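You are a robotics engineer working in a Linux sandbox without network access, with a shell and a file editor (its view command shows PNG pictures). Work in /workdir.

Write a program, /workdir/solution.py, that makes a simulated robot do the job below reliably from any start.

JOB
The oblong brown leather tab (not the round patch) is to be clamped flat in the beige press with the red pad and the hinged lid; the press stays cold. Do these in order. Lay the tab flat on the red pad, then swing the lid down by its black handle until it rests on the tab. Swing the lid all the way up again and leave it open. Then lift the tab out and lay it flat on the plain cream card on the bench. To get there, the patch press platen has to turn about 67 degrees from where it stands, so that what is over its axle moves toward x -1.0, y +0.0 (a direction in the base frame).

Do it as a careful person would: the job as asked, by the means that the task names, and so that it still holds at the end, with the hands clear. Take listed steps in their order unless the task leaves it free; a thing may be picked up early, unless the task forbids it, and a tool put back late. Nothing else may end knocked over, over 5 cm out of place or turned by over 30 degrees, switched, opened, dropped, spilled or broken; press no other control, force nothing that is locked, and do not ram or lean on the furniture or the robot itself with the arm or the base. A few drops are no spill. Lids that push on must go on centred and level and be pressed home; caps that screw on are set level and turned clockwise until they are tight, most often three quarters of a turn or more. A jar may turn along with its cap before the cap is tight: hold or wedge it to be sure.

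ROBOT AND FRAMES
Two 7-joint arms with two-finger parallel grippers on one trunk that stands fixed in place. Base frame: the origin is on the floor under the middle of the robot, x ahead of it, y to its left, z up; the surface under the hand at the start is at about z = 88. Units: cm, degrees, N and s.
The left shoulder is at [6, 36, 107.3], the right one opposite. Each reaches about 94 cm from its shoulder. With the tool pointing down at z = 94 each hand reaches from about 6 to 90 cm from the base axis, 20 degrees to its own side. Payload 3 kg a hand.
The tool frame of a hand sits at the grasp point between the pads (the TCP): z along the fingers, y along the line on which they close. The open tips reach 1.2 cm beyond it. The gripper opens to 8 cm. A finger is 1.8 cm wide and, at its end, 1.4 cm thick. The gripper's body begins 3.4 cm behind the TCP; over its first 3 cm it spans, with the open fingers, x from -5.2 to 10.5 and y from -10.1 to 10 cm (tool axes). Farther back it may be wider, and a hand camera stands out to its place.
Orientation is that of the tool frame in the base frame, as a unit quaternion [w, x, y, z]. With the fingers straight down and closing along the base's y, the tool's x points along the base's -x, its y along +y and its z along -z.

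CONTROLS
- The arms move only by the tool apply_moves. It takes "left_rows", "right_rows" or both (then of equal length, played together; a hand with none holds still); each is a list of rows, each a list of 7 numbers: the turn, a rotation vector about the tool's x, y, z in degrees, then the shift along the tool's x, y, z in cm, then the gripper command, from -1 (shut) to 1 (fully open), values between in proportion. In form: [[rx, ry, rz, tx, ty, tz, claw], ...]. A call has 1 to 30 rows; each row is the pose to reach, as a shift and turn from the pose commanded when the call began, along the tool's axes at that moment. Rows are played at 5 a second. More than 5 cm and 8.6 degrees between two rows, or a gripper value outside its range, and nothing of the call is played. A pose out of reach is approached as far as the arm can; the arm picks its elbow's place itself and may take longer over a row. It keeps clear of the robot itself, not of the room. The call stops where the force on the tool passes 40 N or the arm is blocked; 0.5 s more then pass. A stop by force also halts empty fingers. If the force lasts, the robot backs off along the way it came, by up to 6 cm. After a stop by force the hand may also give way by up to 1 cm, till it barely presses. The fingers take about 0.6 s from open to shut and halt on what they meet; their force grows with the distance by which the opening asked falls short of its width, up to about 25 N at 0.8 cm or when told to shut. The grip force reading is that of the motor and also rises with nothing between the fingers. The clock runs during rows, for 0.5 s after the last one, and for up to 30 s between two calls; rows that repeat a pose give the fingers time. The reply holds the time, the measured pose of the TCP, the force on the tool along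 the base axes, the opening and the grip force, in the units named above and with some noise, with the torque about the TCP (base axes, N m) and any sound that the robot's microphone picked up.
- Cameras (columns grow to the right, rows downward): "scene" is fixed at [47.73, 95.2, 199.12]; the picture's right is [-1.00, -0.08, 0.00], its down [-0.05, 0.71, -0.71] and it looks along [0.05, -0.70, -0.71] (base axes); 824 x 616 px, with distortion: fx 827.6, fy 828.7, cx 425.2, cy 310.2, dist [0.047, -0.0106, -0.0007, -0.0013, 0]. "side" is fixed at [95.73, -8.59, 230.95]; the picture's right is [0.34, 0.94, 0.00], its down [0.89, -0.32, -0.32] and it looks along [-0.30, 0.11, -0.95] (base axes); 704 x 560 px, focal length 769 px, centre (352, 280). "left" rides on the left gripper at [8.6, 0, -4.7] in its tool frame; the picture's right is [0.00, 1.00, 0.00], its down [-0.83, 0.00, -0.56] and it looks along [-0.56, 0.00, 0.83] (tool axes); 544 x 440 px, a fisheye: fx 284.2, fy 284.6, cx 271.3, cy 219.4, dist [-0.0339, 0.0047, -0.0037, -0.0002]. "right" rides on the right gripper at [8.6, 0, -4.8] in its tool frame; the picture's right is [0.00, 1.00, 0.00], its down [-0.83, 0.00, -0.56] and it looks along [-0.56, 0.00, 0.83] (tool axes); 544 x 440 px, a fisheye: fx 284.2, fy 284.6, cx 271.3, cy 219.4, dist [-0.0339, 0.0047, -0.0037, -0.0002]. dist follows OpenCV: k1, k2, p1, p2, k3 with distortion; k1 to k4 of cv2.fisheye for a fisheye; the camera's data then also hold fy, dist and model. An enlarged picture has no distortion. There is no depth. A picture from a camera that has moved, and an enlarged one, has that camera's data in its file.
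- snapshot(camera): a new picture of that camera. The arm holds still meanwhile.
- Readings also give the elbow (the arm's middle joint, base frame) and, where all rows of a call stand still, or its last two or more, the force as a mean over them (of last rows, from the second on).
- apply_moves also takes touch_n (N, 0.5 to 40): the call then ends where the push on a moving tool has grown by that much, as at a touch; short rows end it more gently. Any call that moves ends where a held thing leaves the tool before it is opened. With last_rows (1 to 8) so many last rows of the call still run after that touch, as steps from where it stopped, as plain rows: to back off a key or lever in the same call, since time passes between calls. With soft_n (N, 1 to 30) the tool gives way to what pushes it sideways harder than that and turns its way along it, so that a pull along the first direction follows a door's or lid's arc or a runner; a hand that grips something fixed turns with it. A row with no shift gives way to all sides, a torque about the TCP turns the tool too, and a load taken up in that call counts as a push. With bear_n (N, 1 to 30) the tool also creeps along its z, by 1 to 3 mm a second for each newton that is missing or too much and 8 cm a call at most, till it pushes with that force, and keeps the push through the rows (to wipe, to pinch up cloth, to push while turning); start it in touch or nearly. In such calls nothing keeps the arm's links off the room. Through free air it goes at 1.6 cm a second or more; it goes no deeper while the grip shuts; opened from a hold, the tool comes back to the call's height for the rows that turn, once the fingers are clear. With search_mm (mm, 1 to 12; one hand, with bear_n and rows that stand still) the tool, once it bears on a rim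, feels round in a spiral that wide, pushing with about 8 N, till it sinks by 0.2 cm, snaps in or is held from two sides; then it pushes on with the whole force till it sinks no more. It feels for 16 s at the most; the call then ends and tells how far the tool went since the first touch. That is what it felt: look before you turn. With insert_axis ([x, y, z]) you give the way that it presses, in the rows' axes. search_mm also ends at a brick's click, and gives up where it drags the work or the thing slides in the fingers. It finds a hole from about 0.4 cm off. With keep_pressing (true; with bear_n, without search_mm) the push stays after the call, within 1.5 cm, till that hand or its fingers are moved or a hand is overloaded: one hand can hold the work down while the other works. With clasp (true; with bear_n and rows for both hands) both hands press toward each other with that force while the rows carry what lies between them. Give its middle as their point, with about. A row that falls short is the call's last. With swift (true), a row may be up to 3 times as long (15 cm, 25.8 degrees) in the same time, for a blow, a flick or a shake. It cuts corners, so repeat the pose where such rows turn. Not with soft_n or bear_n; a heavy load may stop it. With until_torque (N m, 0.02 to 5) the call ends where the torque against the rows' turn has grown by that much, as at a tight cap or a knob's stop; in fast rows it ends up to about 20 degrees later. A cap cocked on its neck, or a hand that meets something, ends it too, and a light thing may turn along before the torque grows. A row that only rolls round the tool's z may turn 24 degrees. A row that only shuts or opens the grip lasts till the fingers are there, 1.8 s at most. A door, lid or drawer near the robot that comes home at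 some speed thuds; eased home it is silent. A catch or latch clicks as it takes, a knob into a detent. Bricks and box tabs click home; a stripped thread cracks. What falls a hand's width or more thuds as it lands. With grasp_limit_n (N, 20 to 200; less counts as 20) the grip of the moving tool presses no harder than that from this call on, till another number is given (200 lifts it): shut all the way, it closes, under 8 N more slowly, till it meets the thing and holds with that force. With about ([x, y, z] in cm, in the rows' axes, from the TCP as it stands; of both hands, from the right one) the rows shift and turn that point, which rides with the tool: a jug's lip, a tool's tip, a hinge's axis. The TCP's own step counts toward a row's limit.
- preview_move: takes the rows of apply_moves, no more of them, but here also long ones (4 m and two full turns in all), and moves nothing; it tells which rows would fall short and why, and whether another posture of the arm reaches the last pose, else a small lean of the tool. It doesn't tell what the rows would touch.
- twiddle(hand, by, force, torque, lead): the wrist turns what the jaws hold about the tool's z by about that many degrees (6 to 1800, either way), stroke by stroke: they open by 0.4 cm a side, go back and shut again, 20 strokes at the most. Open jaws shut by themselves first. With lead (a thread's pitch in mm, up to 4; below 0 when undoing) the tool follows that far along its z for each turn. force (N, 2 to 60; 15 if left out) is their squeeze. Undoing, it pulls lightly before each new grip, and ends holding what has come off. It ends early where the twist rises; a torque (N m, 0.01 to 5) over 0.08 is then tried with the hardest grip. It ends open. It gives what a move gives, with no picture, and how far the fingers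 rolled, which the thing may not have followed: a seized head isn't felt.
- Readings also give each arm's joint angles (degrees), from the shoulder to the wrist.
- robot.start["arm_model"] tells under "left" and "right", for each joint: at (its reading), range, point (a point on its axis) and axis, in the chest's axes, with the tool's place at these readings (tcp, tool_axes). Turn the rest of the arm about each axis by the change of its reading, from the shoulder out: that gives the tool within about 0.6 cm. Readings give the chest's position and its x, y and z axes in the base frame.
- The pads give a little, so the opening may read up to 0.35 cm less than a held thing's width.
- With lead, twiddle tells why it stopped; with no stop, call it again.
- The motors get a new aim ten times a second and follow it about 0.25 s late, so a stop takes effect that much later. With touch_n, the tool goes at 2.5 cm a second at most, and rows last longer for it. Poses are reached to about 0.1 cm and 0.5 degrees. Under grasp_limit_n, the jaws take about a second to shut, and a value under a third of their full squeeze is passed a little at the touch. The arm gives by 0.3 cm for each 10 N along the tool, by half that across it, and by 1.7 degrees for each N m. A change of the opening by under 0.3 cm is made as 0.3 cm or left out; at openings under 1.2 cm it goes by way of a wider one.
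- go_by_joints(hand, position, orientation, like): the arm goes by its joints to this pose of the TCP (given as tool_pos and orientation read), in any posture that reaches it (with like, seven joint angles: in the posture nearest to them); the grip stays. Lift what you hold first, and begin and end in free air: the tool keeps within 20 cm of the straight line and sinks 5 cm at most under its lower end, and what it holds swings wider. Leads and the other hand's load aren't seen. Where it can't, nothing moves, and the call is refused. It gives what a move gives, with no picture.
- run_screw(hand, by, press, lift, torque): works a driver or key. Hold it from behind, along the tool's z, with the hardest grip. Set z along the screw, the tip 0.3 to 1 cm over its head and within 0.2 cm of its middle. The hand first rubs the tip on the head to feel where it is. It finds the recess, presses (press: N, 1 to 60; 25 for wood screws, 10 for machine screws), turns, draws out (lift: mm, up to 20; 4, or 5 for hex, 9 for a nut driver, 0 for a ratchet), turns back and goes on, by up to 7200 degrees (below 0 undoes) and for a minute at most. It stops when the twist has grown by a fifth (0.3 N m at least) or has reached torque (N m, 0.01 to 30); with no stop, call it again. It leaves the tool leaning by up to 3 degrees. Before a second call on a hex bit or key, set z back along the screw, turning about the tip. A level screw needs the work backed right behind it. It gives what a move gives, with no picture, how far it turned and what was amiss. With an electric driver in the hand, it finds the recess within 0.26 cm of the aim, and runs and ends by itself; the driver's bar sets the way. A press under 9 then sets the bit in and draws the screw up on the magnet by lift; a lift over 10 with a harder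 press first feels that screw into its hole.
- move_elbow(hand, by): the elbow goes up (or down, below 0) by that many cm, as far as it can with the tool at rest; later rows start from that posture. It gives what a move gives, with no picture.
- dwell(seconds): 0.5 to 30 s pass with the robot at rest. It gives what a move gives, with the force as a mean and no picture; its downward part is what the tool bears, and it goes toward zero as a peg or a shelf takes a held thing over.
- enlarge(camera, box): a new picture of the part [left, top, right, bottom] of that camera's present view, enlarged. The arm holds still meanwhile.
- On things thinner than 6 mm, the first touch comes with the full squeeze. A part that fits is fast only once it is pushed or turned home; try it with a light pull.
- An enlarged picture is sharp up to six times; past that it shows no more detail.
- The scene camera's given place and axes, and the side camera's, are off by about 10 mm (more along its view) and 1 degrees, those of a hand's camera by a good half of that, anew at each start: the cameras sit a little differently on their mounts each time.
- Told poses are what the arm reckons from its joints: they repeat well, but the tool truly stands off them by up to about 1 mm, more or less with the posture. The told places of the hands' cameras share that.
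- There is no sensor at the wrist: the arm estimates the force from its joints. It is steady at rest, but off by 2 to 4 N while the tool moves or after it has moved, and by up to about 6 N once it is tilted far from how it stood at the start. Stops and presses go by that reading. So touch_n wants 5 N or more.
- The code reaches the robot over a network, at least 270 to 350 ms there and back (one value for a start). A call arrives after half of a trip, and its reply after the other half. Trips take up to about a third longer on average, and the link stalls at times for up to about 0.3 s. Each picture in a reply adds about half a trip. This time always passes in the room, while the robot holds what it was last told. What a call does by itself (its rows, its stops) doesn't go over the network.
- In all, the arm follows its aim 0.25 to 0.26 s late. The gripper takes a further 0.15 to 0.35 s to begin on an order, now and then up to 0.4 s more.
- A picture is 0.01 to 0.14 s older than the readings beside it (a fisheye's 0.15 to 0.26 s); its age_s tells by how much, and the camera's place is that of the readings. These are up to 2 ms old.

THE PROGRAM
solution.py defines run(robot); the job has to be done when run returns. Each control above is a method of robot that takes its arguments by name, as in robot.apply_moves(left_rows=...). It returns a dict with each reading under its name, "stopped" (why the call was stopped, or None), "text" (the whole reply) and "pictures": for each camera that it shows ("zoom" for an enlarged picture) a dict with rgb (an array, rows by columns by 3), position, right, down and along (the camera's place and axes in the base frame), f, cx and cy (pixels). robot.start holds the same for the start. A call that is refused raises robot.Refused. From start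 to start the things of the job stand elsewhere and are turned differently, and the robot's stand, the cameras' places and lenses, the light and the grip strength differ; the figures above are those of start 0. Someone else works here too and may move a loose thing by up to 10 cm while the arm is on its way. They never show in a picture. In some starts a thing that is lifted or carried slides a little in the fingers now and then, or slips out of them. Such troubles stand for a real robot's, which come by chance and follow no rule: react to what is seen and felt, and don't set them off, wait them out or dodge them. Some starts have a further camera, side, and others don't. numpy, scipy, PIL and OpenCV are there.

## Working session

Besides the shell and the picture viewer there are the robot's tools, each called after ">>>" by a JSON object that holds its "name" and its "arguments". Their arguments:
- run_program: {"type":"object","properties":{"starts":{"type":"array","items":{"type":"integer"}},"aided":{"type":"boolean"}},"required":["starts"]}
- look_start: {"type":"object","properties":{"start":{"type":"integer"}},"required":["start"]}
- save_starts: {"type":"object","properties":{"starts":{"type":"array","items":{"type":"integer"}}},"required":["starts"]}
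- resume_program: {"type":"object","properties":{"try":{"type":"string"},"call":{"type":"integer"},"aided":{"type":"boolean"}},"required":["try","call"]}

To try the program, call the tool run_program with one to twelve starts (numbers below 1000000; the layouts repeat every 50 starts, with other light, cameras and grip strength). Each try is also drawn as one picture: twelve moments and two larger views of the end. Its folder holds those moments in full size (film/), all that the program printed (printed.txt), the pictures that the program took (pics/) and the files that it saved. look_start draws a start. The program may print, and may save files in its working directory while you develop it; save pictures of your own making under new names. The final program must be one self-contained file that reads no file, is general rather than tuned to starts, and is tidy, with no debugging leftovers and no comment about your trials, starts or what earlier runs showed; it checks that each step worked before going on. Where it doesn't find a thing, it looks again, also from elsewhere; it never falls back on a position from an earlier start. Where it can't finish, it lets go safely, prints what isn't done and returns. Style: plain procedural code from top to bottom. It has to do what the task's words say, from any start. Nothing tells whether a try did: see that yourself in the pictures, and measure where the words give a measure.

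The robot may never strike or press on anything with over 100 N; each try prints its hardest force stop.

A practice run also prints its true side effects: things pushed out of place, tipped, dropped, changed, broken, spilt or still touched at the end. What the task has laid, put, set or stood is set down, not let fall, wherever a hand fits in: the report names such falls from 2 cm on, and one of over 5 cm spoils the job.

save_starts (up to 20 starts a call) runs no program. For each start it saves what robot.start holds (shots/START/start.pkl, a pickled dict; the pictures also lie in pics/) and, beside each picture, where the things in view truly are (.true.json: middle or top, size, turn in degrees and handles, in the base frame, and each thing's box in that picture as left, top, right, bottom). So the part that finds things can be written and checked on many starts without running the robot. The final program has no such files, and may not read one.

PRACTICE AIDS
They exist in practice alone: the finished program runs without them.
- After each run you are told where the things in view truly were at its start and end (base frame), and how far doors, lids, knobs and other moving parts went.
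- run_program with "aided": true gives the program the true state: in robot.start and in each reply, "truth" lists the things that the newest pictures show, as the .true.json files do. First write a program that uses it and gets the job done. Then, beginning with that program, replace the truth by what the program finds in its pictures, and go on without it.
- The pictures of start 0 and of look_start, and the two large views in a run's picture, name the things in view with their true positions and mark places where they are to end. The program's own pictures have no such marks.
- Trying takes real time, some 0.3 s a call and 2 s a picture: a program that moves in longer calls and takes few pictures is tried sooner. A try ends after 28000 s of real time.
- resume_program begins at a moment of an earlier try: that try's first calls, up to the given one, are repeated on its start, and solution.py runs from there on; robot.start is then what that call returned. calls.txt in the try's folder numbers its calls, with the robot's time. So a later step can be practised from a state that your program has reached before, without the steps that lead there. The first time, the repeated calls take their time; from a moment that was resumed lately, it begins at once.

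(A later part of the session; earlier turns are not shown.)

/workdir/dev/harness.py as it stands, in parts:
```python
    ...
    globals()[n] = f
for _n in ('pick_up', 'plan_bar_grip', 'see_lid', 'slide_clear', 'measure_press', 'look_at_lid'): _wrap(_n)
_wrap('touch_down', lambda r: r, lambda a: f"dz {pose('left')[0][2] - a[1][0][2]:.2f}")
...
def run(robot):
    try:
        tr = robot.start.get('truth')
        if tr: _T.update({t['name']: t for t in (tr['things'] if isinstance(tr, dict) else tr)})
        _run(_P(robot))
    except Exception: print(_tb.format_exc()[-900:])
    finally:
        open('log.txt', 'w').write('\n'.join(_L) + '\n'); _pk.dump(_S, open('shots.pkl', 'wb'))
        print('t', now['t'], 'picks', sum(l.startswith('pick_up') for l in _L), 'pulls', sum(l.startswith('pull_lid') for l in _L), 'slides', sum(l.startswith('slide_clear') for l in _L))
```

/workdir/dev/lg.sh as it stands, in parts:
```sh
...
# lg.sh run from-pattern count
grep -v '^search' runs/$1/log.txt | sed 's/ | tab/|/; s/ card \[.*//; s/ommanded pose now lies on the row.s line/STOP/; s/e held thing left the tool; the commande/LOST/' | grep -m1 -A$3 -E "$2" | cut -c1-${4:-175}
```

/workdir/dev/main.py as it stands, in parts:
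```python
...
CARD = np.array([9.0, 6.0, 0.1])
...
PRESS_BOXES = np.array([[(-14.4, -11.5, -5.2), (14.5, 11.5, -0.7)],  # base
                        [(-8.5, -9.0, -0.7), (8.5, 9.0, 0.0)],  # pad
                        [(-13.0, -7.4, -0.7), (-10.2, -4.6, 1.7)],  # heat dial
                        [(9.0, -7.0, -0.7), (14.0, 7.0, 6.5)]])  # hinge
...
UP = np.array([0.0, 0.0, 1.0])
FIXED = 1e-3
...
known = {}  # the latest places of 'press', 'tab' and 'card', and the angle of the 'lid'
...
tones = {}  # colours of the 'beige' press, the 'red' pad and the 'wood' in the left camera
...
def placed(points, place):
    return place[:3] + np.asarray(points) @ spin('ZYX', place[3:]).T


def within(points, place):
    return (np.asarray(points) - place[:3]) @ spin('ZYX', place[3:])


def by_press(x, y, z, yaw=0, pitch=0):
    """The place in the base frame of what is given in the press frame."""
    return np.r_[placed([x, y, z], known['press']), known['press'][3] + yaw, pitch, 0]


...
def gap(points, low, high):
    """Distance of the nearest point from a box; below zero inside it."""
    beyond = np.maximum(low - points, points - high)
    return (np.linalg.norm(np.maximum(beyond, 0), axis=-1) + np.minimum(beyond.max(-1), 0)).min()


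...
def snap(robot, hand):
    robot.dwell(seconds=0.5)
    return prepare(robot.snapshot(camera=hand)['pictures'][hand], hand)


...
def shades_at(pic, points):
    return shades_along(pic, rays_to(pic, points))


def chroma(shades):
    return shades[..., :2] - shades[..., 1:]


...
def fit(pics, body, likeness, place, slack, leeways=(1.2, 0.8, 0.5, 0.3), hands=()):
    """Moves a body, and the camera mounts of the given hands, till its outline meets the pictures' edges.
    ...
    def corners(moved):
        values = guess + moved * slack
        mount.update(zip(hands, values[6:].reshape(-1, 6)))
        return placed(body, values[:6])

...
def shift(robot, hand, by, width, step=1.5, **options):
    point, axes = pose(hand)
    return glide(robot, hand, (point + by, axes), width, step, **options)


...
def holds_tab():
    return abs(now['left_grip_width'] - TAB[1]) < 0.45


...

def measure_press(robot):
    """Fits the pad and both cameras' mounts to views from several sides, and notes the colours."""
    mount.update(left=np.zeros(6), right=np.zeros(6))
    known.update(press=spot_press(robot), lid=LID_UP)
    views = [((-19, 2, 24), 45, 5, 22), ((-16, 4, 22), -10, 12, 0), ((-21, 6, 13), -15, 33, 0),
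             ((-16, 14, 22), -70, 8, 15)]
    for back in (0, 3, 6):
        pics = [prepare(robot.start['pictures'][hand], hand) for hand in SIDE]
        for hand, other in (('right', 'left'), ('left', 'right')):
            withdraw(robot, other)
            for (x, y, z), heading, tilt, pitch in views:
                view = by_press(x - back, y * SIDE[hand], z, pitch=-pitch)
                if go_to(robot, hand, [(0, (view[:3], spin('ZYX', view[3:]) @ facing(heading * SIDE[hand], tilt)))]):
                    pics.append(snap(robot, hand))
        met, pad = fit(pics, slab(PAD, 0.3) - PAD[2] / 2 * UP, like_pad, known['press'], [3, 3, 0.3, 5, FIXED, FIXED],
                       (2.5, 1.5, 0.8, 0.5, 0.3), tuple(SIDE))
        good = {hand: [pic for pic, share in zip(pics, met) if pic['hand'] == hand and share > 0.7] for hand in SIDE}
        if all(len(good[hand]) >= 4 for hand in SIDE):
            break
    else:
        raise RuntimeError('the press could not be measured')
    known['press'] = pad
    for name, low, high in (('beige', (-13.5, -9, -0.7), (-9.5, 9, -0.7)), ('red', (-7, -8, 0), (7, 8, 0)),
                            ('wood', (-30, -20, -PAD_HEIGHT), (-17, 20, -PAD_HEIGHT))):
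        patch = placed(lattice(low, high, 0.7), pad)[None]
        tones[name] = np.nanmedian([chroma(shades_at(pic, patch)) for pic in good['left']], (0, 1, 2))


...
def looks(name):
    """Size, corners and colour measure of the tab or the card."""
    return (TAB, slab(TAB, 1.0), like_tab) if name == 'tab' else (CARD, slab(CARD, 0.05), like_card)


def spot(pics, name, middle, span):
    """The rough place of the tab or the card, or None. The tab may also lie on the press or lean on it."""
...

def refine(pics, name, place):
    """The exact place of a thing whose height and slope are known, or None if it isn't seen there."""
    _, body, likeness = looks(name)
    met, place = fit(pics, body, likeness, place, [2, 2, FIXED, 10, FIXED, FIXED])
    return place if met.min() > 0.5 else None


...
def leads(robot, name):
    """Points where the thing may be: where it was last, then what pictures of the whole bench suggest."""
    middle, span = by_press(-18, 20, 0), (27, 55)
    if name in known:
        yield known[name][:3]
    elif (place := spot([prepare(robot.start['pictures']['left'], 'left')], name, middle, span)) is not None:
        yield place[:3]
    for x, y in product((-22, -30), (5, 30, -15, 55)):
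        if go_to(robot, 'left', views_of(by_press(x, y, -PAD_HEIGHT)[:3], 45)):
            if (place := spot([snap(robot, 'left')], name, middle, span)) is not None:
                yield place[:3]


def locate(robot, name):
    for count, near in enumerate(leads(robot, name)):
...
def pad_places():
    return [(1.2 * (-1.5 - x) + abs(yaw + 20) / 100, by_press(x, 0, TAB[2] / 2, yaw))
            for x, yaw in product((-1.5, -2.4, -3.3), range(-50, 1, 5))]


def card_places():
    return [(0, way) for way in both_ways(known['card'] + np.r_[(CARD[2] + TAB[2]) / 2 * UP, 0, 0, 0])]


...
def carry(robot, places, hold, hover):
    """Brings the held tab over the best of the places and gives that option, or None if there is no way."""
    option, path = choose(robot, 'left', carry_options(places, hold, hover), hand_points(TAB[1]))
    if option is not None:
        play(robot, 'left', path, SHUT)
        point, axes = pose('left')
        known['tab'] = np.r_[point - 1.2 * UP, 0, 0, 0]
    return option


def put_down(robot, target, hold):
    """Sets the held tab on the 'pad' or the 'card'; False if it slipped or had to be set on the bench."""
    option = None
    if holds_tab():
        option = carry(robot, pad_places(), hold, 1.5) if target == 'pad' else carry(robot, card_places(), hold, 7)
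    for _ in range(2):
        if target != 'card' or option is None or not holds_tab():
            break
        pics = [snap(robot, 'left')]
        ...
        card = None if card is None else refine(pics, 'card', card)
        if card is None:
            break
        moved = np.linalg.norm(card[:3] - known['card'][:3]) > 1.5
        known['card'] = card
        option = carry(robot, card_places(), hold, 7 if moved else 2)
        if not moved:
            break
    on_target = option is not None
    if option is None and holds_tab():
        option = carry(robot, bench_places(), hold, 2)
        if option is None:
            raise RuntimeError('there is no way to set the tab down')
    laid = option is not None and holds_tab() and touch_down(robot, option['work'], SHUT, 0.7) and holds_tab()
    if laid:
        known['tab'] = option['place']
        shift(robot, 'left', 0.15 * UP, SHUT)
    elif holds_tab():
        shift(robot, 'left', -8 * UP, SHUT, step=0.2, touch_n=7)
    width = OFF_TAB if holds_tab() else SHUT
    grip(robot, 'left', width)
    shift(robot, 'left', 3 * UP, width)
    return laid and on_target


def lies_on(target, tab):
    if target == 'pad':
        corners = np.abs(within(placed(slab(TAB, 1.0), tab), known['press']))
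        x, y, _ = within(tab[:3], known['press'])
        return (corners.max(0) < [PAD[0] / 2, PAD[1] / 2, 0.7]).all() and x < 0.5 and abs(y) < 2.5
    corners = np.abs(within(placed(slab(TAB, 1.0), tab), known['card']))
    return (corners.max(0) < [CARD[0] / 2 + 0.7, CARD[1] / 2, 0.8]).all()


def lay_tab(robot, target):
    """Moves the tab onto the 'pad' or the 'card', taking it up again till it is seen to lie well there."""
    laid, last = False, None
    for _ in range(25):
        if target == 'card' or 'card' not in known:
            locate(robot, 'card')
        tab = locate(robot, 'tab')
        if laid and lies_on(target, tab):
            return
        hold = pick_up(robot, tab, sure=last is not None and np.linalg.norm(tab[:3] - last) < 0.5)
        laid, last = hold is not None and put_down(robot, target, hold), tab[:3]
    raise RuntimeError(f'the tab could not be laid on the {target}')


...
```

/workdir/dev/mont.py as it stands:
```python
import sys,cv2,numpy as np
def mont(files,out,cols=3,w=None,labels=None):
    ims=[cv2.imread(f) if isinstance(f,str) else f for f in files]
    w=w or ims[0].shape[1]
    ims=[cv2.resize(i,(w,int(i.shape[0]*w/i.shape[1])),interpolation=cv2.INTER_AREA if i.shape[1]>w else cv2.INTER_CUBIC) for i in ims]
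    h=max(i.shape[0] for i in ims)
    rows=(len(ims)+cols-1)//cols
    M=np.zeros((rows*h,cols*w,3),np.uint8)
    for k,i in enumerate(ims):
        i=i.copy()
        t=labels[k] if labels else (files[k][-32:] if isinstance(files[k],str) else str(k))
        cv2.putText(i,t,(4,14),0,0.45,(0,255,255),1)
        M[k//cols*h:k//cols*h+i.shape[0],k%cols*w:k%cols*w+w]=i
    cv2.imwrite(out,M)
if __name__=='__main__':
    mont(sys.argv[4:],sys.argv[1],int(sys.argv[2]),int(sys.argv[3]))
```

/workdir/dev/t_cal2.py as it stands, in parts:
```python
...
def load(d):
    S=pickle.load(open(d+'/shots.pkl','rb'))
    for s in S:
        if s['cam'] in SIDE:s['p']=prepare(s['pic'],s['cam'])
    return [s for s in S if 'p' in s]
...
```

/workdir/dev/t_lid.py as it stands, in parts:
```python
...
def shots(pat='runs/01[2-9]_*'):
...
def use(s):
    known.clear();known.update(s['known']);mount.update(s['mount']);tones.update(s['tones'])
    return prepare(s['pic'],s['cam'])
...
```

```bash
cd /workdir && grep -v -E '^(search|fit)' runs/015_start17/log.txt | sed 's/ | tab/|/; s/ card \[.*//; s/ommanded pose now lies on the row.s line/STOP/; s/e held thing left the tool; the commande/LOST/; s/ lid [0-9.]*$//' | grep -v snap | sed -n '/^measure_press/,$p' | cut -c1-170 | awk '/^swing_lid 70/{f=1} f' | head -150
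```

```text
swing_lid 70.0 -> None (0.7s)
choose  -> (array([ 45., -42., 132.]), array([ 0., -0.,  0.]), '', 15) (0.0s)
   #115 t188.4 r n15  [45.05, -42.08, 131.92] e0.12 F [1.5, -0.2, -1.6] w 7.98 q [-3, -26, -4, 108, -1, 98, -8] | [75.7, -13.1, 93.4] y160.0 t0
choose  -> (array([ 36.4,   9.5, 103.9]), array([-84.,  -2.,   0.]), '', 12) (0.2s)
   #117 t192.4 l n12  [36.33, 9.52, 103.88] e0.08 F [0.1, 0.4, -0.1] w 7.98 q [-18, -39, 55, 145, 33, 66, -70] | [75.7, -13.1, 93.4] y160.0 t0
choose  -> (array([ 34.6,  11. , 103.9]), array([-174.,   -2.,    0.]), '', 13) (0.1s)
   #121 t198.3 l n13  [34.62, 11.04, 104.01] e0.08 F [1.6, -1.2, -0.2] w 7.98 q [5, -35, 36, 152, 21, 58, -150] | [75.7, -13.1, 93.4] y160.0 t0
look_closely card -> [36.23 11.16 88.11 77.74  0.    0.  ] (0.7s)
locate card -> [36.23 11.16 88.11 77.74  0.    0.  ] (0.7s)
choose  -> (array([ 70.4,  -9.3, 108. ]), array([-35.,  28.,   0.]), '', 23) (0.0s)
   #125 t206.3 l n23  [70.36, -9.31, 107.99] e0.09 F [-0.3, -2.2, 0.9] w 7.98 q [17, 32, 23, 84, -18, 39, 10] | [75.7, -13.1, 93.4] y160.0 t0
choose  -> (array([ 68.2, -12.3, 113.7]), array([-5., 18.,  0.]), '', 6) (0.0s)
   #129 t210.9 l n6  [68.18, -12.22, 113.57] e0.14 F [1.6, -2.0, -0.9] w 7.98 q [32, 39, 14, 58, -21, 71, 41] | [75.7, -13.1, 93.4] y160.0 t0
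look_closely tab -> [ 75.73 -13.01  93.51 159.89  -0.    -0.  ] (0.7s)
locate tab -> [ 75.73 -13.01  93.51 159.89  -0.    -0.  ] (0.7s)
choose  -> (array([ 75.7, -13. ,  94.7]), array([-20.,  27.,   0.]), (27, 0), 4) (0.0s)
   #133 t215.2 l n4  [69.76, -13.07, 104.74] e0.10 F [0.2, -0.8, 0.4] w 6.46 q [27, 37, 15, 78, -25, 42, 32] | [75.7, -13.1, 93.4] y160.0 t0
   #136 t219.2 l n5  [75.69, -13.0, 97.07] e0.11 F [1.6, -0.9, -0.2] w 6.46 q [28, 53, 13, 62, -25, 42, 29] | [75.7, -13.1, 93.4] y160.0 t0
   #137 t220.4 l n2  [75.73, -13.06, 95.64] e0.08 F [0.5, -1.7, 0.4] w 6.46 q [28, 54, 13, 62, -25, 40, 29] | [75.7, -13.1, 93.4] y160.0 t0
   #139 t225.3 l n13 T [75.74, -13.09, 94.75] e0.39 F [0.3, -1.1, 1.3] w 6.46 q [28, 54, 13, 62, -26, 39, 29] STOP| [75.7, -13.1, 93.4] y160.0 t0
touch_down dz 0.08 -> True (0.0s)
   #140 t227.5 l n2  [75.75, -13.08, 94.78] e0.03 F [0.5, -1.6, 1.0] w 3.88 q [28, 55, 12, 62, -26, 40, 29] | [75.7, -13.2, 93.5] y160.0 t0
   #141 t228.5 l n1  [75.76, -13.05, 96.22] e0.07 F [0.9, -1.0, -0.3] w 2.93 q [28, 54, 13, 62, -25, 41, 29] | [75.7, -13.2, 94.0] y160.0 t2
pick_up  -> (27, 0) (0.1s)
   #142 t229.2 l n2  [75.76, -13.05, 96.23] e0.01 F [0.8, -1.1, 0.3] w 0.0 q [28, 54, 13, 62, -25, 41, 29] LOST| [75.7, -13.2, 93.4] y160.0 t0
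   #143 t230.5 l n2  [75.73, -13.05, 99.23] e0.03 F [1.2, -1.0, -0.1] w 0.0 q [28, 52, 13, 61, -24, 44, 28] | [75.7, -13.2, 93.4] y160.0 t0
put_down card -> False (0.0s)
choose  -> (array([ 36.4,   9.5, 103.9]), array([-84.,  -2.,  -0.]), '', 13) (0.2s)
   #145 t234.7 l n13  [36.45, 9.61, 103.95] e0.09 F [1.3, -1.2, -0.3] w 8.02 q [8, -27, 33, 146, 15, 59, -55] | [75.7, -13.2, 93.4] y160.0 t0
choose  -> (array([ 34.6,  11. , 103.9]), array([-174.,   -2.,    0.]), '', 13) (0.1s)
   #149 t240.6 l n13  [34.62, 10.99, 103.97] e0.04 F [1.4, -1.8, -0.3] w 8.02 q [27, -29, 15, 152, 7, 55, -140] | [75.7, -13.2, 93.4] y160.0 t0
look_closely card -> [36.22 11.17 88.11 77.68  0.    0.  ] (0.7s)
locate card -> [36.22 11.17 88.11 77.68  0.    0.  ] (0.7s)
choose  -> (array([ 70.4,  -9.3, 108. ]), array([-35.,  28.,   0.]), '', 23) (0.0s)
   #153 t248.7 l n23  [70.45, -9.15, 108.18] e0.19 F [0.2, -0.6, 0.4] w 8.02 q [34, 30, 2, 85, -2, 37, 1] | [75.7, -13.2, 93.4] y160.0 t0
choose  -> (array([ 68.2, -12.3, 113.7]), array([-5., 18.,  0.]), '', 6) (0.0s)
   #157 t253.1 l n6  [68.13, -12.31, 113.59] e0.10 F [1.2, -1.2, 0.3] w 8.02 q [44, 38, -7, 59, -6, 69, 36] | [75.7, -13.2, 93.4] y160.0 t0
look_closely tab -> [ 75.7  -13.11  93.51 160.    -0.    -0.  ] (0.7s)
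locate tab -> [ 75.7  -13.11  93.51 160.    -0.    -0.  ] (0.7s)
choose  -> (array([ 75.7, -13.1,  94.7]), array([-20.,  27.,   0.]), (27, 0), 4) (0.0s)
   #161 t257.6 l n4  [69.73, -13.12, 104.74] e0.08 F [1.5, -1.5, 0.1] w 6.5 q [42, 36, -4, 78, -9, 40, 25] | [75.7, -13.2, 93.4] y160.0 t0
   #164 t261.4 l n5  [75.61, -13.17, 97.16] e0.06 F [1.2, -1.8, 0.7] w 6.5 q [38, 52, -4, 63, -7, 40, 21] | [75.7, -13.2, 93.4] y160.0 t0
   #165 t262.7 l n2  [75.69, -13.16, 95.53] e0.07 F [1.3, -1.6, 0.2] w 6.5 q [38, 53, -4, 63, -7, 38, 22] | [75.7, -13.2, 93.4] y160.0 t0
   #167 t267.5 l n12 T [75.65, -13.15, 94.73] e0.36 F [1.1, -1.2, 0.8] w 6.5 q [38, 54, -4, 63, -8, 38, 22] STOP| [75.7, -13.2, 93.4] y160.0 t0
touch_down dz 0.06 -> True (0.0s)
   #168 t269.6 l n2  [75.64, -13.15, 94.73] e0.01 F [1.9, -2.0, -0.2] w 3.88 q [38, 54, -4, 63, -8, 38, 22] | [75.6, -13.3, 93.5] y160.0 t0
   #169 t270.7 l n1  [75.68, -13.13, 96.11] e0.13 F [2.1, -2.0, -0.2] w 3.88 q [38, 53, -4, 63, -7, 39, 22] | [75.6, -13.3, 94.8] y160.0 t0
pick_up  -> (27, 0) (0.1s)
choose  -> (array([36.2, 11.2, 89.6]), array([-102.,   27.,   -0.]), '', 19) (0.0s)
   #171 t276.1 l n19  [36.02, 11.04, 96.32] e0.34 F [0.5, -0.9, -0.3] w 1.48 q [31, -20, 3, 160, 46, 38, -104] LOST| [35.6, 11.3, 88.3] y77.0 t0
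   #172 t277.4 l n2  [36.02, 11.04, 96.32] e0.00 F [1.3, -0.7, 0.0] w 0.0 q [31, -20, 3, 160, 46, 38, -104] | [35.6, 11.3, 88.3] y77.0 t0
   #173 t278.6 l n2  [36.05, 11.02, 99.37] e0.06 F [2.0, -1.4, -0.5] w 0.0 q [30, -24, 4, 159, 41, 43, -100] | [35.6, 11.3, 88.3] y77.0 t0
put_down card -> False (0.0s)
choose  -> (array([ 36.4,   9.5, 103.9]), array([-84.,  -2.,   0.]), '', 7) (0.1s)
   #175 t281.5 l n7  [36.44, 9.61, 103.96] e0.09 F [0.9, -1.3, -0.7] w 8.02 q [16, -24, 25, 146, 10, 58, -51] | [35.6, 11.3, 88.3] y77.0 t0
choose  -> (array([ 34.6,  11. , 103.9]), array([-174.,   -2.,    0.]), '', 13) (0.1s)
   #179 t287.4 l n13  [34.46, 10.94, 103.84] e0.18 F [1.0, -1.6, 0.6] w 8.02 q [33, -29, 9, 153, 4, 55, -136] | [35.6, 11.3, 88.3] y77.0 t0
look_closely card -> None (0.6s)
choose  -> (array([ 53.4,  -2.6, 125.8]), array([-72.,  -2.,   0.]), '', 14) (0.1s)
   #183 t293.8 l n14  [53.51, -2.5, 125.87] e0.18 F [1.2, -0.3, -0.4] w 8.02 q [24, 13, 19, 74, -5, 95, -30] | [35.6, 11.3, 88.3] y77.0 t0
choose  -> (array([ 67.7,  -5.1, 108.7]), array([-34.,  -2.,  -0.]), '', 6) (0.1s)
   #187 t299.6 l n6  [67.63, -5.11, 108.71] e0.08 F [1.3, -1.1, 0.5] w 8.02 q [27, 42, 11, 55, -8, 86, 3] | [35.6, 11.3, 88.3] y77.0 t0
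choose  -> (array([ 64.5,   1.2, 107.5]), array([-64.,  18.,   0.]), '', 7) (0.1s)
   #191 t305.0 l n7  [64.53, 1.09, 107.36] e0.15 F [0.2, -1.0, 0.0] w 8.02 q [11, 17, 20, 102, 6, 48, -38] | [35.6, 11.3, 88.3] y77.0 t0
look_closely card -> None (0.6s)
choose  -> (array([ 51.7,  21.4, 125.8]), array([-51.,  -2.,  -0.]), '', 8) (0.2s)
   #195 t310.1 l n8  [51.64, 21.4, 125.85] e0.11 F [0.0, -1.2, -0.3] w 8.02 q [4, -13, 12, 105, 2, 89, -35] | [35.6, 11.3, 88.3] y77.0 t0
choose  -> (array([ 66.9,  -4.9, 104. ]), array([-49.,   8.,   0.]), '', 10) (0.1s)
   #199 t316.7 l n10  [67.0, -4.69, 103.82] e0.32 F [0.8, -1.6, -0.9] w 8.02 q [19, 32, 19, 82, -10, 60, -10] | [35.6, 11.3, 88.3] y77.0 t0
choose  -> (array([ 67.4,  -5.7, 109.6]), array([-19.,  -2.,  -0.]), '', 6) (0.0s)
   #203 t321.9 l n6  [67.44, -5.71, 109.56] e0.09 F [1.3, -0.4, 0.0] w 8.02 q [27, 43, 14, 52, -8, 88, 18] | [35.6, 11.3, 88.3] y77.0 t0
look_closely card -> None (0.5s)
choose  -> (array([ 50.5, -16.8, 124.2]), array([-67.,   8.,   0.]), '', 8) (0.1s)
   #207 t327.0 l n8  [50.44, -16.8, 124.28] e0.09 F [0.1, -0.7, -0.4] w 8.02 q [31, 24, 26, 65, -8, 86, -13] | [35.6, 11.3, 88.3] y77.0 t0
choose  -> (array([ 67.4,  -4.4, 108.7]), array([-48.,  -2.,   0.]), '', 7) (0.1s)
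   #211 t332.3 l n7  [67.49, -4.4, 108.76] e0.09 F [1.4, -1.4, 0.1] w 8.02 q [24, 40, 16, 58, -10, 85, -11] | [35.6, 11.3, 88.3] y77.0 t0
choose  -> (array([ 63.9,  -4.1, 108.4]), array([-3.,  8., -0.]), '', 8) (0.1s)
   #215 t337.2 l n8  [63.85, -4.09, 108.32] e0.09 F [-0.2, -1.9, -0.3] w 8.02 q [28, 24, 10, 86, -10, 64, 37] | [35.6, 11.3, 88.3] y77.0 t0
look_closely card -> None (0.6s)
choose  -> (array([ 50.1,  44.3, 125.8]), array([-23.,  -2.,  -0.]), '', 14) (0.2s)
   #219 t343.4 l n14  [50.15, 44.3, 125.75] e0.05 F [1.0, -1.9, 0.2] w 8.02 q [4, -18, -12, 110, -4, 90, -30] | [35.6, 11.3, 88.3] y77.0 t0
choose  -> (array([ 82.2,  13.5, 104. ]), array([-32.,   8.,  -0.]), '', 13) (0.1s)
   #223 t350.0 l n13  [82.26, 13.67, 103.89] e0.19 F [0.2, -1.2, 0.7] w 8.02 q [16, 47, 0, 54, 2, 71, -16] | [35.6, 11.3, 88.3] y77.0 t0
choose  -> (array([ 82.2,  16.7, 103.5]), array([-77.,  18.,   0.]), '', 8) (0.1s)
   #227 t354.9 l n8  [82.27, 16.76, 103.52] e0.06 F [1.6, -1.0, 0.6] w 8.02 q [3, 45, 13, 61, 8, 68, -68] | [35.6, 11.3, 88.3] y77.0 t0
look_closely card -> [82.67 13.58 88.11 89.93 -0.    0.  ] (0.6s)
locate card -> [82.67 13.58 88.11 89.93 -0.    0.  ] (5.7s)
choose  -> (array([ 36.2,   9.4, 110.9]), array([-85.,  -2.,   0.]), '', 12) (0.2s)
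   #231 t361.1 l n12  [36.13, 9.4, 110.82] e0.13 F [1.3, -0.5, -1.0] w 8.02 q [15, -29, 24, 139, 10, 69, -52] | [35.6, 11.3, 88.3] y77.0 t0
choose  -> (array([ 34.4,  10.9, 110.9]), array([-175.,   -2.,    0.]), '', 13) (0.1s)
   #235 t367.0 l n13  [34.38, 10.88, 110.95] e0.02 F [1.7, -1.3, 0.1] w 8.02 q [35, -33, 6, 145, 2, 66, -136] | [35.6, 11.3, 88.3] y77.0 t0
look_closely tab -> [35.61 11.45 88.31 76.52 -0.   -0.  ] (0.9s)
locate tab -> [35.61 11.45 88.31 76.52 -0.   -0.  ] (0.9s)
choose  -> (array([35.6, 11.4, 89.5]), array([-103.,   27.,    0.]), (27, 0), 14) (0.1s)
   #239 t373.4 l n14  [35.55, 11.51, 99.48] e0.09 F [0.7, -0.3, 0.3] w 6.5 q [30, -25, 3, 160, 40, 44, -100] | [35.6, 11.3, 88.3] y77.0 t0
   #242 t377.2 l n4  [35.54, 11.53, 91.98] e0.03 F [1.2, -1.5, 0.2] w 6.5 q [34, -13, 1, 161, 52, 33, -113] | [35.6, 11.3, 88.3] y77.0 t0
   #243 t378.4 l n2  [35.59, 11.53, 90.38] e0.05 F [1.9, -0.9, 0.0] w 6.5 q [35, -10, 1, 160, 56, 31, -116] | [35.6, 11.3, 88.3] y77.0 t0
   #245 t383.0 l n13 T [35.6, 11.59, 89.6] e0.44 F [0.5, -0.2, 1.0] w 6.5 q [35, -8, 1, 160, 57, 30, -118] STOP| [35.6, 11.3, 88.3] y77.0 t0
touch_down dz 0.13 -> True (0.0s)
   #246 t385.2 l n2  [35.6, 11.59, 89.61] e0.01 F [1.1, -0.1, 0.1] w 3.88 q [35, -8, 1, 160, 57, 31, -118] | [35.5, 11.3, 88.3] y77.0 t0
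   #247 t386.2 l n1  [35.61, 11.56, 91.06] e0.06 F [-0.2, -1.0, -1.6] w 3.88 q [34, -11, 1, 160, 54, 32, -115] | [35.5, 11.3, 89.8] y77.0 t0
pick_up  -> (27, 0) (0.2s)
choose  -> (array([82.7, 13.6, 89.6]), array([-90.,  27.,  -0.]), '', 12) (0.0s)
   #249 t389.9 l n12  [82.56, 13.73, 96.56] e0.19 F [-4.3, -1.7, -1.4] w 3.88 q [16, 52, -8, 58, 36, 69, -92] | [82.5, 13.4, 95.3] y90.0 t1
choose  -> (array([86.4, 15.1, 89.6]), array([-0., 27., -0.]), '', 13) (0.0s)
   #253 t395.8 l n13  [86.39, 14.93, 96.33] e0.29 F [-5.2, -3.6, -4.0] w 3.88 q [41, 54, -38, 71, 33, 39, 2] | [86.6, 14.8, 95.0] y-180.0 t1
   #256 t399.4 l n4  [86.56, 15.29, 91.53] e1.09 F [0.1, 0.0, 11.4] w 3.88 q [40, 58, -37, 71, 36, 34, 0] | [86.7, 15.2, 90.3] y-180.0 t1
   #258 t402.5 l n23 T [86.55, 15.27, 91.53] e2.27 F [0.6, -0.3, 1.3] w 3.88 q [40, 58, -36, 72, 36, 34, 0] STOP| [86.7, 15.1, 90.3] y180.0 t1
   #259 t403.6 l n1  [86.53, 15.43, 91.82] e0.16 F [1.0, -0.2, 0.0] w 3.88 q [40, 58, -36, 71, 35, 35, 0] | [86.7, 15.3, 90.5] y-180.0 t0
   #261 t407.3 l n23 T [86.53, 15.32, 91.52] e1.97 F [0.8, -1.3, -0.3] w 3.88 q [40, 58, -36, 71, 35, 35, 0] STOP| [86.7, 15.2, 90.3] y-180.0 t0
   #262 t408.3 l n1  [86.54, 15.32, 91.81] e0.01 F [1.5, -0.7, -0.9] w 3.88 q [40, 58, -36, 71, 35, 35, 0] | [86.7, 15.2, 90.5] y-180.0 t0
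   #264 t412.0 l n23 T [86.53, 15.3, 91.56] e2.01 F [0.3, -1.4, -0.3] w 3.88 q [40, 58, -36, 71, 35, 35, 0] STOP| [86.7, 15.2, 90.3] y180.0 t0
   #265 t413.1 l n1  [86.54, 15.28, 91.86] e0.02 F [2.1, -1.9, -0.8] w 3.88 q [40, 58, -37, 71, 35, 35, 0] | [86.7, 15.2, 90.6] y180.0 t0
touch_down dz 2.29 -> False (0.0s)
   #266 t414.9 l n23 T [86.56, 15.25, 91.54] e4.28 F [1.5, 0.2, 1.0] w 3.88 q [40, 58, -36, 71, 34, 35, 0] STOP| [86.7, 15.1, 90.3] y180.0 t0
   #267 t416.6 l n2  [86.56, 15.25, 91.54] e0.00 F [1.1, -0.1, 0.8] w 5.47 q [40, 58, -36, 71, 34, 35, 0] | [86.7, 15.1, 90.2] y180.0 t0
   #268 t417.8 l n2  [86.57, 15.28, 94.46] e0.09 F [0.7, -2.5, -1.0] w 5.47 q [40, 56, -37, 71, 33, 37, 1] | [86.7, 15.1, 90.2] y180.0 t0
put_down card -> False (0.4s)
choose  -> (array([ 83.7,  17.8, 103.5]), array([-45.,  18.,   0.]), '', 8) (0.1s)
   #270 t420.8 l n8  [83.62, 17.85, 103.57] e0.07 F [0.6, -1.6, -0.4] w 7.98 q [26, 43, -23, 68, 30, 59, -47] | [86.7, 15.0, 90.2] y-180.0 t0
choose  -> (array([ 82.6,  15.1, 103.5]), array([ 0., 18.,  0.]), '', 7) (0.0s)
   #274 t425.6 l n7  [82.58, 15.06, 103.56] e0.03 F [0.7, -0.8, 1.3] w 7.98 q [42, 45, -39, 72, 26, 54, 5] | [86.7, 15.0, 90.2] y-180.0 t0
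look_closely card -> None (0.5s)
choose  -> (array([ 53.4,  -2.6, 125.8]), array([-72.,  -2.,   0.]), '', 13) (0.1s)
   #278 t431.5 l n13  [53.43, -2.49, 125.94] e0.21 F [1.9, -0.7, -0.5] w 7.98 q [61, 14, -26, 73, 5, 96, -36] | [86.7, 15.0, 90.2] y-180.0 t0
choose  -> (array([ 67.5,  -5.1, 108.7]), array([-34.,  -2.,   0.]), '', 6) (0.1s)
   #282 t436.6 l n6  [67.48, -5.21, 108.76] e0.12 F [0.4, -1.5, 0.1] w 7.98 q [50, 44, -30, 56, 20, 87, -8] | [86.7, 15.0, 90.2] y-180.0 t0
choose  -> (array([ 64.3,   1.2, 107.5]), array([-64.,  18.,   0.]), '', 7) (0.1s)
   #286 t441.2 l n7  [64.37, 1.25, 107.51] e0.09 F [1.1, -1.2, -0.8] w 7.98 q [52, 17, -26, 101, 23, 51, -49] | [86.7, 15.0, 90.2] y-180.0 t0
look_closely card -> None (0.6s)
choose  -> (array([ 51.7,  21.4, 125.8]), array([-51.,  -2.,  -0.]), '', 8) (0.2s)
   #290 t446.3 l n8  [51.73, 21.47, 125.76] e0.05 F [1.2, -1.2, 0.1] w 7.98 q [53, -15, -30, 105, -8, 90, -26] | [86.7, 15.0, 90.2] y-180.0 t0
choose  -> (array([ 36.5,   9.6, 103.9]), array([-84.,  -2.,   0.]), '', 8) (0.2s)
   #294 t451.8 l n8  [36.41, 9.61, 103.99] e0.15 F [0.9, -1.1, 0.8] w 7.98 q [63, -24, -20, 146, -11, 58, -34] | [86.7, 15.0, 90.2] y-180.0 t0
choose  -> (array([ 34.8,  11. , 103.9]), array([-174.,   -2.,    0.]), '', 13) (0.1s)
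   #298 t457.6 l n13  [34.73, 10.97, 103.93] e0.07 F [1.2, -2.5, 0.2] w 7.98 q [78, -34, -35, 151, -24, 59, -114] | [86.7, 15.0, 90.2] y-180.0 t0
look_closely card -> [36.19 11.14 88.11 78.    0.    0.  ] (0.6s)
locate card -> [36.19 11.14 88.11 78.    0.    0.  ] (3.1s)
choose  -> (array([ 83.6,  17.7, 110.6]), array([-45.,  18.,   0.]), '', 21) (0.1s)
   #302 t465.2 l n21  [83.67, 17.87, 110.46] e0.24 F [0.4, -1.5, 0.4] w 7.98 q [37, 50, -49, 56, 49, 75, -49] | [86.7, 15.0, 90.2] y-180.0 t0
choose  -> (array([ 82.5,  14.9, 110.6]), array([ 0., 18., -0.]), '', 7) (0.0s)
   #306 t469.9 l n7  [82.55, 14.98, 110.44] e0.14 F [1.1, -2.0, 0.5] w 7.98 q [51, 52, -63, 64, 45, 68, -1] | [86.7, 15.0, 90.2] y-180.0 t0
look_closely tab -> [86.76 15.07 90.08 -0.47  1.09  3.88] (0.7s)
locate tab -> [86.76 15.07 90.08 -0.47  1.09  3.88] (0.7s)
choose  -> (array([86.8, 15. , 91.2]), array([-2., 26.,  4.]), (27, 0), 3) (0.0s)
   #310 t474.4 l n3  [86.73, 14.95, 101.23] e0.07 F [1.4, -1.0, 0.0] w 6.5 q [50, 62, -60, 64, 49, 53, -4] | [86.7, 15.0, 90.2] y-180.0 t0
   #313 t478.0 l n4  [86.57, 14.9, 94.81] e1.09 F [-12.9, 1.6, 16.0] w 6.5 q [51, 66, -58, 69, 53, 44, -5] | [88.2, 14.8, 90.2] y-180.0 t0
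   #314 t479.3 l n2  [86.59, 14.97, 92.03] e0.18 F [-13.4, 1.7, 12.9] w 6.5 q [49, 68, -56, 67, 53, 45, -5] | [89.2, 14.7, 90.2] y180.0 t0
   #316 t482.8 l n12 T [86.81, 14.98, 91.5] e0.57 F [1.1, -1.5, -1.4] w 6.5 q [49, 69, -56, 66, 53, 44, -4] STOP| [89.5, 14.6, 90.2] y-180.0 t0
touch_down dz 0.26 -> True (0.0s)
```

View /workdir/runs/015_start17/film.png

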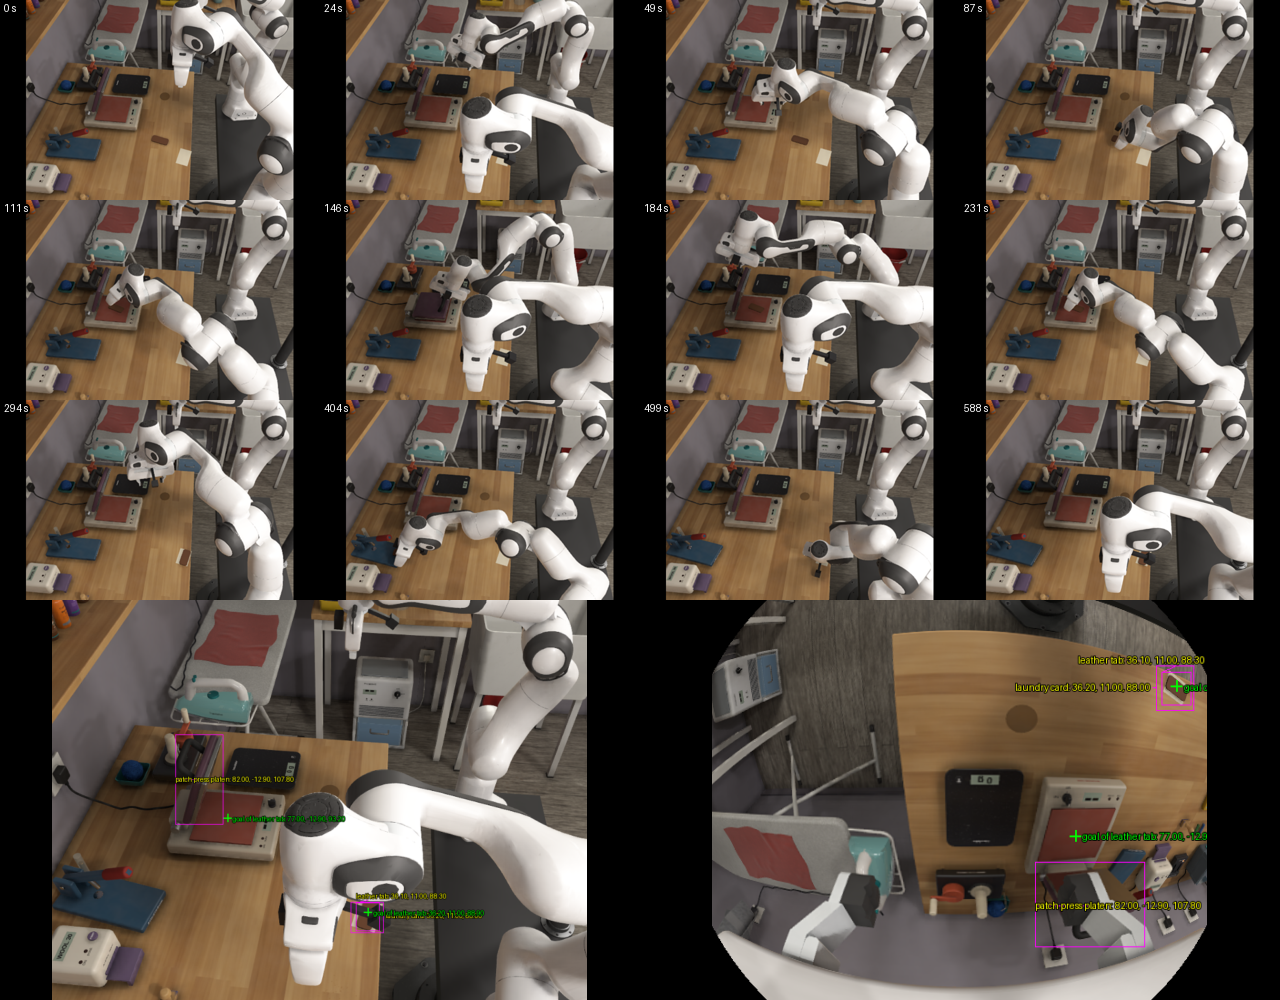

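```bash
cd /workdir && cat > dev/t_cream.py <<'E'
from t_lid import *
import warnings;warnings.simplefilter('ignore')
def stats(pic,place):
    ins=shades_at(pic,placed([[[x,y,0] for x in np.linspace(-3.5,3.5,15)] for y in(-2.6,2.6)],place))
    out=shades_at(pic,placed([[[x,y,0] for x in np.linspace(-3.5,3.5,15)] for y in(-3.6,3.6)],place))
    return np.r_[np.nanmedian(chroma(ins)-tones['beige'],1).ravel(),np.nanmedian(ins-out,1).ravel()]
if __name__=='__main__':
  for d in sorted(glob.glob('runs/01[235]_*')):
    S=pickle.load(open(d+'/shots.pkl','rb'))
    print(d,'wood',S[-1]['tones']['wood']-S[-1]['tones']['beige'])
    for i,s in enumerate(S):
        T={t['name']:t for t in s['truth']}
        if s['cam']!='left' or not s['tones'] or 'laundry card' not in T:continue
        c=T['laundry card'];pl=np.r_[c['centre'][:2],s['known']['press'][2]-5.15,c['yaw'],0,0]
        if np.linalg.norm(s['pic']['position']-pl[:3])>25:continue
        if i>10 and i<len(S)-5:continue
        p=use(s);print('  ',i,s['tag'][:8],round(np.linalg.norm(np.array(T['leather tab']['centre'][:2])-pl[:2]),1),stats(p,pl))
E
python3 dev/t_cream.py | cut -c1-120 | awk 'NR%2==1 || /wood/'
```

```text
runs/012_start0 wood [0.2  0.28]
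   9 look_clo 23.8 [-0.02 -0.   -0.02 -0.    0.18  0.35  0.6   0.21  0.39  0.62]
   34 look_clo 0.2 [-0.02  0.   -0.02  0.    0.17  0.35  0.63  0.07  0.26  0.53]
   36 look_clo 0.2 [-0.02  0.   -0.02  0.    0.17  0.35  0.63  0.05  0.23  0.49]
runs/013_start12 wood [0.2  0.28]
   9 look_clo 11.4 [-0.01  0.01 -0.02  0.01  0.21  0.37  0.61  0.19  0.36  0.6 ]
   27 put_down 0.1 [-0.02  0.01 -0.02  0.01  0.26  0.46  0.74  0.21  0.39  0.68]
   29 look_clo 0.2 [-0.01  0.01 -0.02  0.    0.12  0.28  0.51 -0.04  0.13  0.37]
   31 look_clo 0.2 [-0.01  0.01 -0.02  0.    0.13  0.28  0.51 -0.05  0.12  0.35]
runs/013_start16 wood [0.19 0.26]
   8 look_clo 22.8 [-0.04  0.01 -0.03  0.01  0.15  0.33  0.56  0.22  0.42  0.68]
   40 put_down 0.1 [-0.02  0.01 -0.02  0.01  0.11  0.28  0.51  0.25  0.46  0.76]
   42 look_clo 0.1 [-0.02  0.   -0.01  0.02  0.07  0.22  0.44  0.12  0.29  0.52]
   44 look_clo 0.1 [-0.02  0.01 -0.01  0.02  0.06  0.21  0.43  0.14  0.31  0.53]
runs/013_start17 wood [0.2  0.28]
   8 look_clo 15.7 [-0.02 -0.   -0.02  0.    0.19  0.36  0.64  0.47  0.62  0.82]
   10 look_clo 15.7 [-0.02 -0.   -0.02 -0.    0.15  0.3   0.53  0.52  0.56  0.65]
runs/013_start29 wood [0.2  0.28]
   8 look_clo 23.8 [-0.02  0.   -0.02  0.01  0.31  0.53  0.83  0.26  0.46  0.75]
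   24 put_down 0.1 [-0.02  0.   -0.02  0.01  0.31  0.55  0.86  0.38  0.63  0.94]
   26 look_clo 0.1 [-0.02  0.   -0.02  0.    0.22  0.42  0.65  0.09  0.25  0.46]
   28 look_clo 0.1 [-0.02  0.   -0.02  0.    0.22  0.42  0.65  0.09  0.25  0.47]
runs/013_start3 wood [0.19 0.29]
   8 look_clo 16.2 [-0.02  0.01 -0.02  0.01  0.27  0.48  0.78  0.19  0.38  0.65]
   35 put_down 0.1 [-0.02  0.01 -0.01  0.01  0.28  0.5   0.81  0.23  0.43  0.72]
   37 look_clo 0.1 [-0.01  0.01 -0.01  0.01  0.1   0.28  0.53  0.12  0.29  0.52]
   39 look_clo 0.1 [-0.01  0.01 -0.02  0.01  0.1   0.27  0.52  0.13  0.3   0.52]
runs/013_start46 wood [0.18 0.26]
   8 look_clo 25.8 [-0.02  0.01 -0.02  0.01  0.2   0.38  0.63  0.32  0.57  0.88]
   27 put_down 0.1 [-0.02  0.01 -0.01  0.01  0.14  0.28  0.43  0.35  0.59  0.91]
   29 look_clo 0.1 [-0.01  0.01 -0.01  0.02  0.11  0.27  0.5   0.09  0.31  0.57]
   31 look_clo 0.1 [-0.01  0.01 -0.01  0.01  0.12  0.28  0.5   0.08  0.3   0.56]
runs/015_start15 wood [0.2  0.28]
   8 look_clo 7.3 [-0.02  0.01 -0.03  0.01  0.19  0.37  0.65  0.23  0.4   0.68]
   10 look_clo 7.3 [-0.03  0.01 -0.03  0.02  0.19  0.36  0.62  0.24  0.42  0.69]
   25 look_clo 0.2 [-0.01  0.02 -0.02  0.02  0.07  0.24  0.48  0.15  0.36  0.63]
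   27 look_clo 0.2 [-0.01  0.02 -0.01  0.01  0.07  0.23  0.48  0.16  0.38  0.67]
runs/015_start16 wood [0.19 0.26]
   9 look_clo 22.8 [-0.02  0.01 -0.02  0.01  0.16  0.31  0.52  0.21  0.39  0.62]
   27 look_clo 0.1 [-0.02  0.01 -0.01  0.03  0.11  0.27  0.51  0.06  0.25  0.5 ]
   29 look_clo 0.1 [-0.02  0.01 -0.01  0.03  0.11  0.27  0.5   0.05  0.23  0.48]
runs/015_start17 wood [0.2  0.28]
   9 look_clo 15.7 [-0.02 -0.   -0.03 -0.    0.17  0.33  0.57  1.18  1.16  1.11]
   65 put_down 0.1 [-0.02  0.01 -0.02  0.    0.18  0.36  0.6   0.49  0.52  0.55]
   67 look_clo 0.1 [-0.02  0.01 -0.02  0.02  0.03  0.19  0.41  0.86  0.86  0.79]
   69 look_clo 0.1 [-0.02  0.01 -0.02  0.02  0.03  0.2   0.43  0.86  0.83  0.72]
```

```bash
cd /workdir && python3 - <<'E'
s=open('dev/main.py').read()
def rep(old,new):
    global s
    assert s.count(old)==1,(s.count(old),old)
    s=s.replace(old,new)
rep('''def refine(pics, name, place):
    """The exact place of a thing whose height and slope are known, or None if it isn't seen there."""
    _, body, likeness = looks(name)
    met, place = fit(pics, body, likeness, place, [2, 2, FIXED, 10, FIXED, FIXED])
    return place if met.min() > 0.5 else None
''','''def shows_card(pic, place):
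    """True if a cream margin of the card is seen there, as it is even with the tab on the card."""
    strips = [[[x, y, 0] for x in np.linspace(-4, 4, 17)] for y in (-2.6, 2.6, -3.6, 3.6)]
    margins, beyond = np.split(shades_at(pic, placed(strips, place)), 2)
    cream = np.linalg.norm(chroma(margins) - tones['beige'], axis=-1) < 0.1
    bright = margins[..., 2] > beyond[..., 2] + 0.15
    return (cream & bright).mean(1).max() > 0.85 and gap(within(place[:3], known['press']), *PRESS_BOXES[0]) > 2


def refine(pics, name, place):
    """The exact place of a thing whose height and slope are known, or None if it isn't seen there."""
    _, body, likeness = looks(name)
    met, place = fit(pics, body, likeness, place, [2, 2, FIXED, 10, FIXED, FIXED])
    return place if met.min() > 0.5 and (name == 'tab' or any(shows_card(pic, place) for pic in pics)) else None
''')
rep("middle, span = by_press(-18, 20, 0), (27, 55)","middle, span = by_press(-25, 20, 0), (22, 45)")
rep('''            if (place := spot([snap(robot, 'left')], name, middle, span)) is not None:
                yield place[:3]
''','''            if (place := spot([snap(robot, 'left')], name, middle, span)) is not None:
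                yield place[:3]
    if name == 'tab':
        yield known['press'][:3]
''')
a=s.index('def put_down(');b=s.index("    on_target = option is not None")
s=s[:a]+'''def carry_to_card(robot, hold):
    """Brings the held tab close over the card, which is measured anew on the way; None if that fails."""
    for hover in (7, 15, 7, 7):
        if carry(robot, card_places(), hold, hover) is None or not holds_tab():
            break
        pics, before = [snap(robot, 'left')], known['card']
        card = spot(pics, 'card', before, (13, 13))
        card = None if card is None else refine(pics, 'card', card)
        if card is not None:
            known['card'] = card
            if np.linalg.norm(card[:3] - before[:3]) < 1.5:
                return carry(robot, card_places(), hold, 2)
    return None


def put_down(robot, target, hold):
    """Sets the held tab on the 'pad' or the 'card'; False if it slipped or had to be set on the bench."""
    option = carry(robot, pad_places(), hold, 1.5) if target == 'pad' else carry_to_card(robot, hold)
'''+s[b:]
rep('''    """Brings the held tab over the best of the places and gives that option, or None if there is no way."""
''','''    """Brings the held tab over the best of the places and gives that option; None without a tab or a way."""
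    if not holds_tab():
        return None
''')
rep('''    shift(robot, 'left', 3 * UP, width)
    return laid and on_target
''','''    shift(robot, 'left', 3 * UP, width)
    if laid and not on_target:
        locate(robot, 'card')
    return laid and on_target
''')
rep('''def lies_on(target, tab):''','''def lies_on(robot, target, tab):''')
rep('''    return (corners.max(0) < [CARD[0] / 2 + 0.7, CARD[1] / 2, 0.8]).all()
''','''    inside = (corners.max(0) < [CARD[0] / 2 + 0.7, CARD[1] / 2, 0.8]).all()
    return inside and shows_card(snap(robot, 'left'), known['card'])
''')
rep('''        if target == 'card' or 'card' not in known:
            locate(robot, 'card')
        tab = locate(robot, 'tab')
        if laid and lies_on(target, tab):''','''        tab = locate(robot, 'tab')
        if laid and lies_on(robot, target, tab):''')
rep('''        measure_press(robot)
        lay_tab(robot, 'pad')''','''        measure_press(robot)
        locate(robot, 'card')
        lay_tab(robot, 'pad')''')
open('dev/main.py','w').write(s)
h=open('dev/harness.py').read()
h=h.replace("'measure_press', 'look_at_lid'):","'measure_press', 'look_at_lid', 'shows_card', 'lies_on'):")
h=h.replace("'slides', sum(l.startswith('slide_clear') for l in _L))","'slides', sum(l.startswith('slide_clear') for l in _L), 'lost', sum('left the tool' in l or 'thing left' in l for l in _L), 'unseen', sum(l.startswith('look_closely') and 'None' in l for l in _L))")
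open('dev/harness.py','w').write(h)
E
cat > dev/t_cream2.py <<'E'
from t_lid import *
import warnings;warnings.simplefilter('ignore')
for d in sorted(glob.glob('runs/01[235]_*')):
    S=pickle.load(open(d+'/shots.pkl','rb'));r=''
    for i,s in enumerate(S):
        if s['cam']!='left' or 'card' not in s['known']:continue
        pl=s['known']['card']
        if np.linalg.norm(s['pic']['position']-pl[:3])>25:continue
        p=use(s);r+=f" {i}:{int(shows_card(p,pl))}{int(shows_card(p,np.r_[placed([2.5,0,0],pl),pl[3:]]))}{int(shows_card(p,np.r_[placed([0,1.5,0],pl),pl[3:]]))}"
    print(d,r)
E
python3 dev/t_cream2.py; cat dev/main.py dev/harness.py > solution.py
```

```text
runs/012_start0  12:000 21:100 22:100 28:100 29:100 32:000 33:100 34:100 35:100 36:100 37:100
runs/013_start12  10:100 12:100 15:100 22:100 23:100 27:100 28:100 29:100 30:100 31:100
runs/013_start16  14:000 16:000 18:000 20:000 22:000 26:000 28:000 35:100 36:100 40:100 41:100 42:100 43:100 44:100
runs/013_start17  10:100 12:000 13:100 16:000 18:000
runs/013_start29  12:000 19:100 20:100 24:100 25:100 26:100 27:100 28:100
runs/013_start3  13:000 19:100 20:100 21:000 23:000 24:100 25:100 28:000 29:100 30:100 31:100 34:100 35:100 36:100 37:100 38:100 39:100
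runs/013_start46  12:000 15:000 22:100 23:100 27:100 28:100 29:100 30:100 31:100
runs/015_start15  10:100 11:100 12:100 19:100 20:100 24:100 25:100 26:100 27:100 28:100
runs/015_start16  12:000 14:000 21:100 22:100 26:100 27:100 28:100 29:100 30:100
runs/015_start17  10:100 12:000 19:100 20:100 24:100 25:100 29:100 30:100 46:000 47:000 48:000 49:000 59:100 60:100 61:100 62:100 63:100 64:100 65:100 66:100 67:100 68:100 69:100
```

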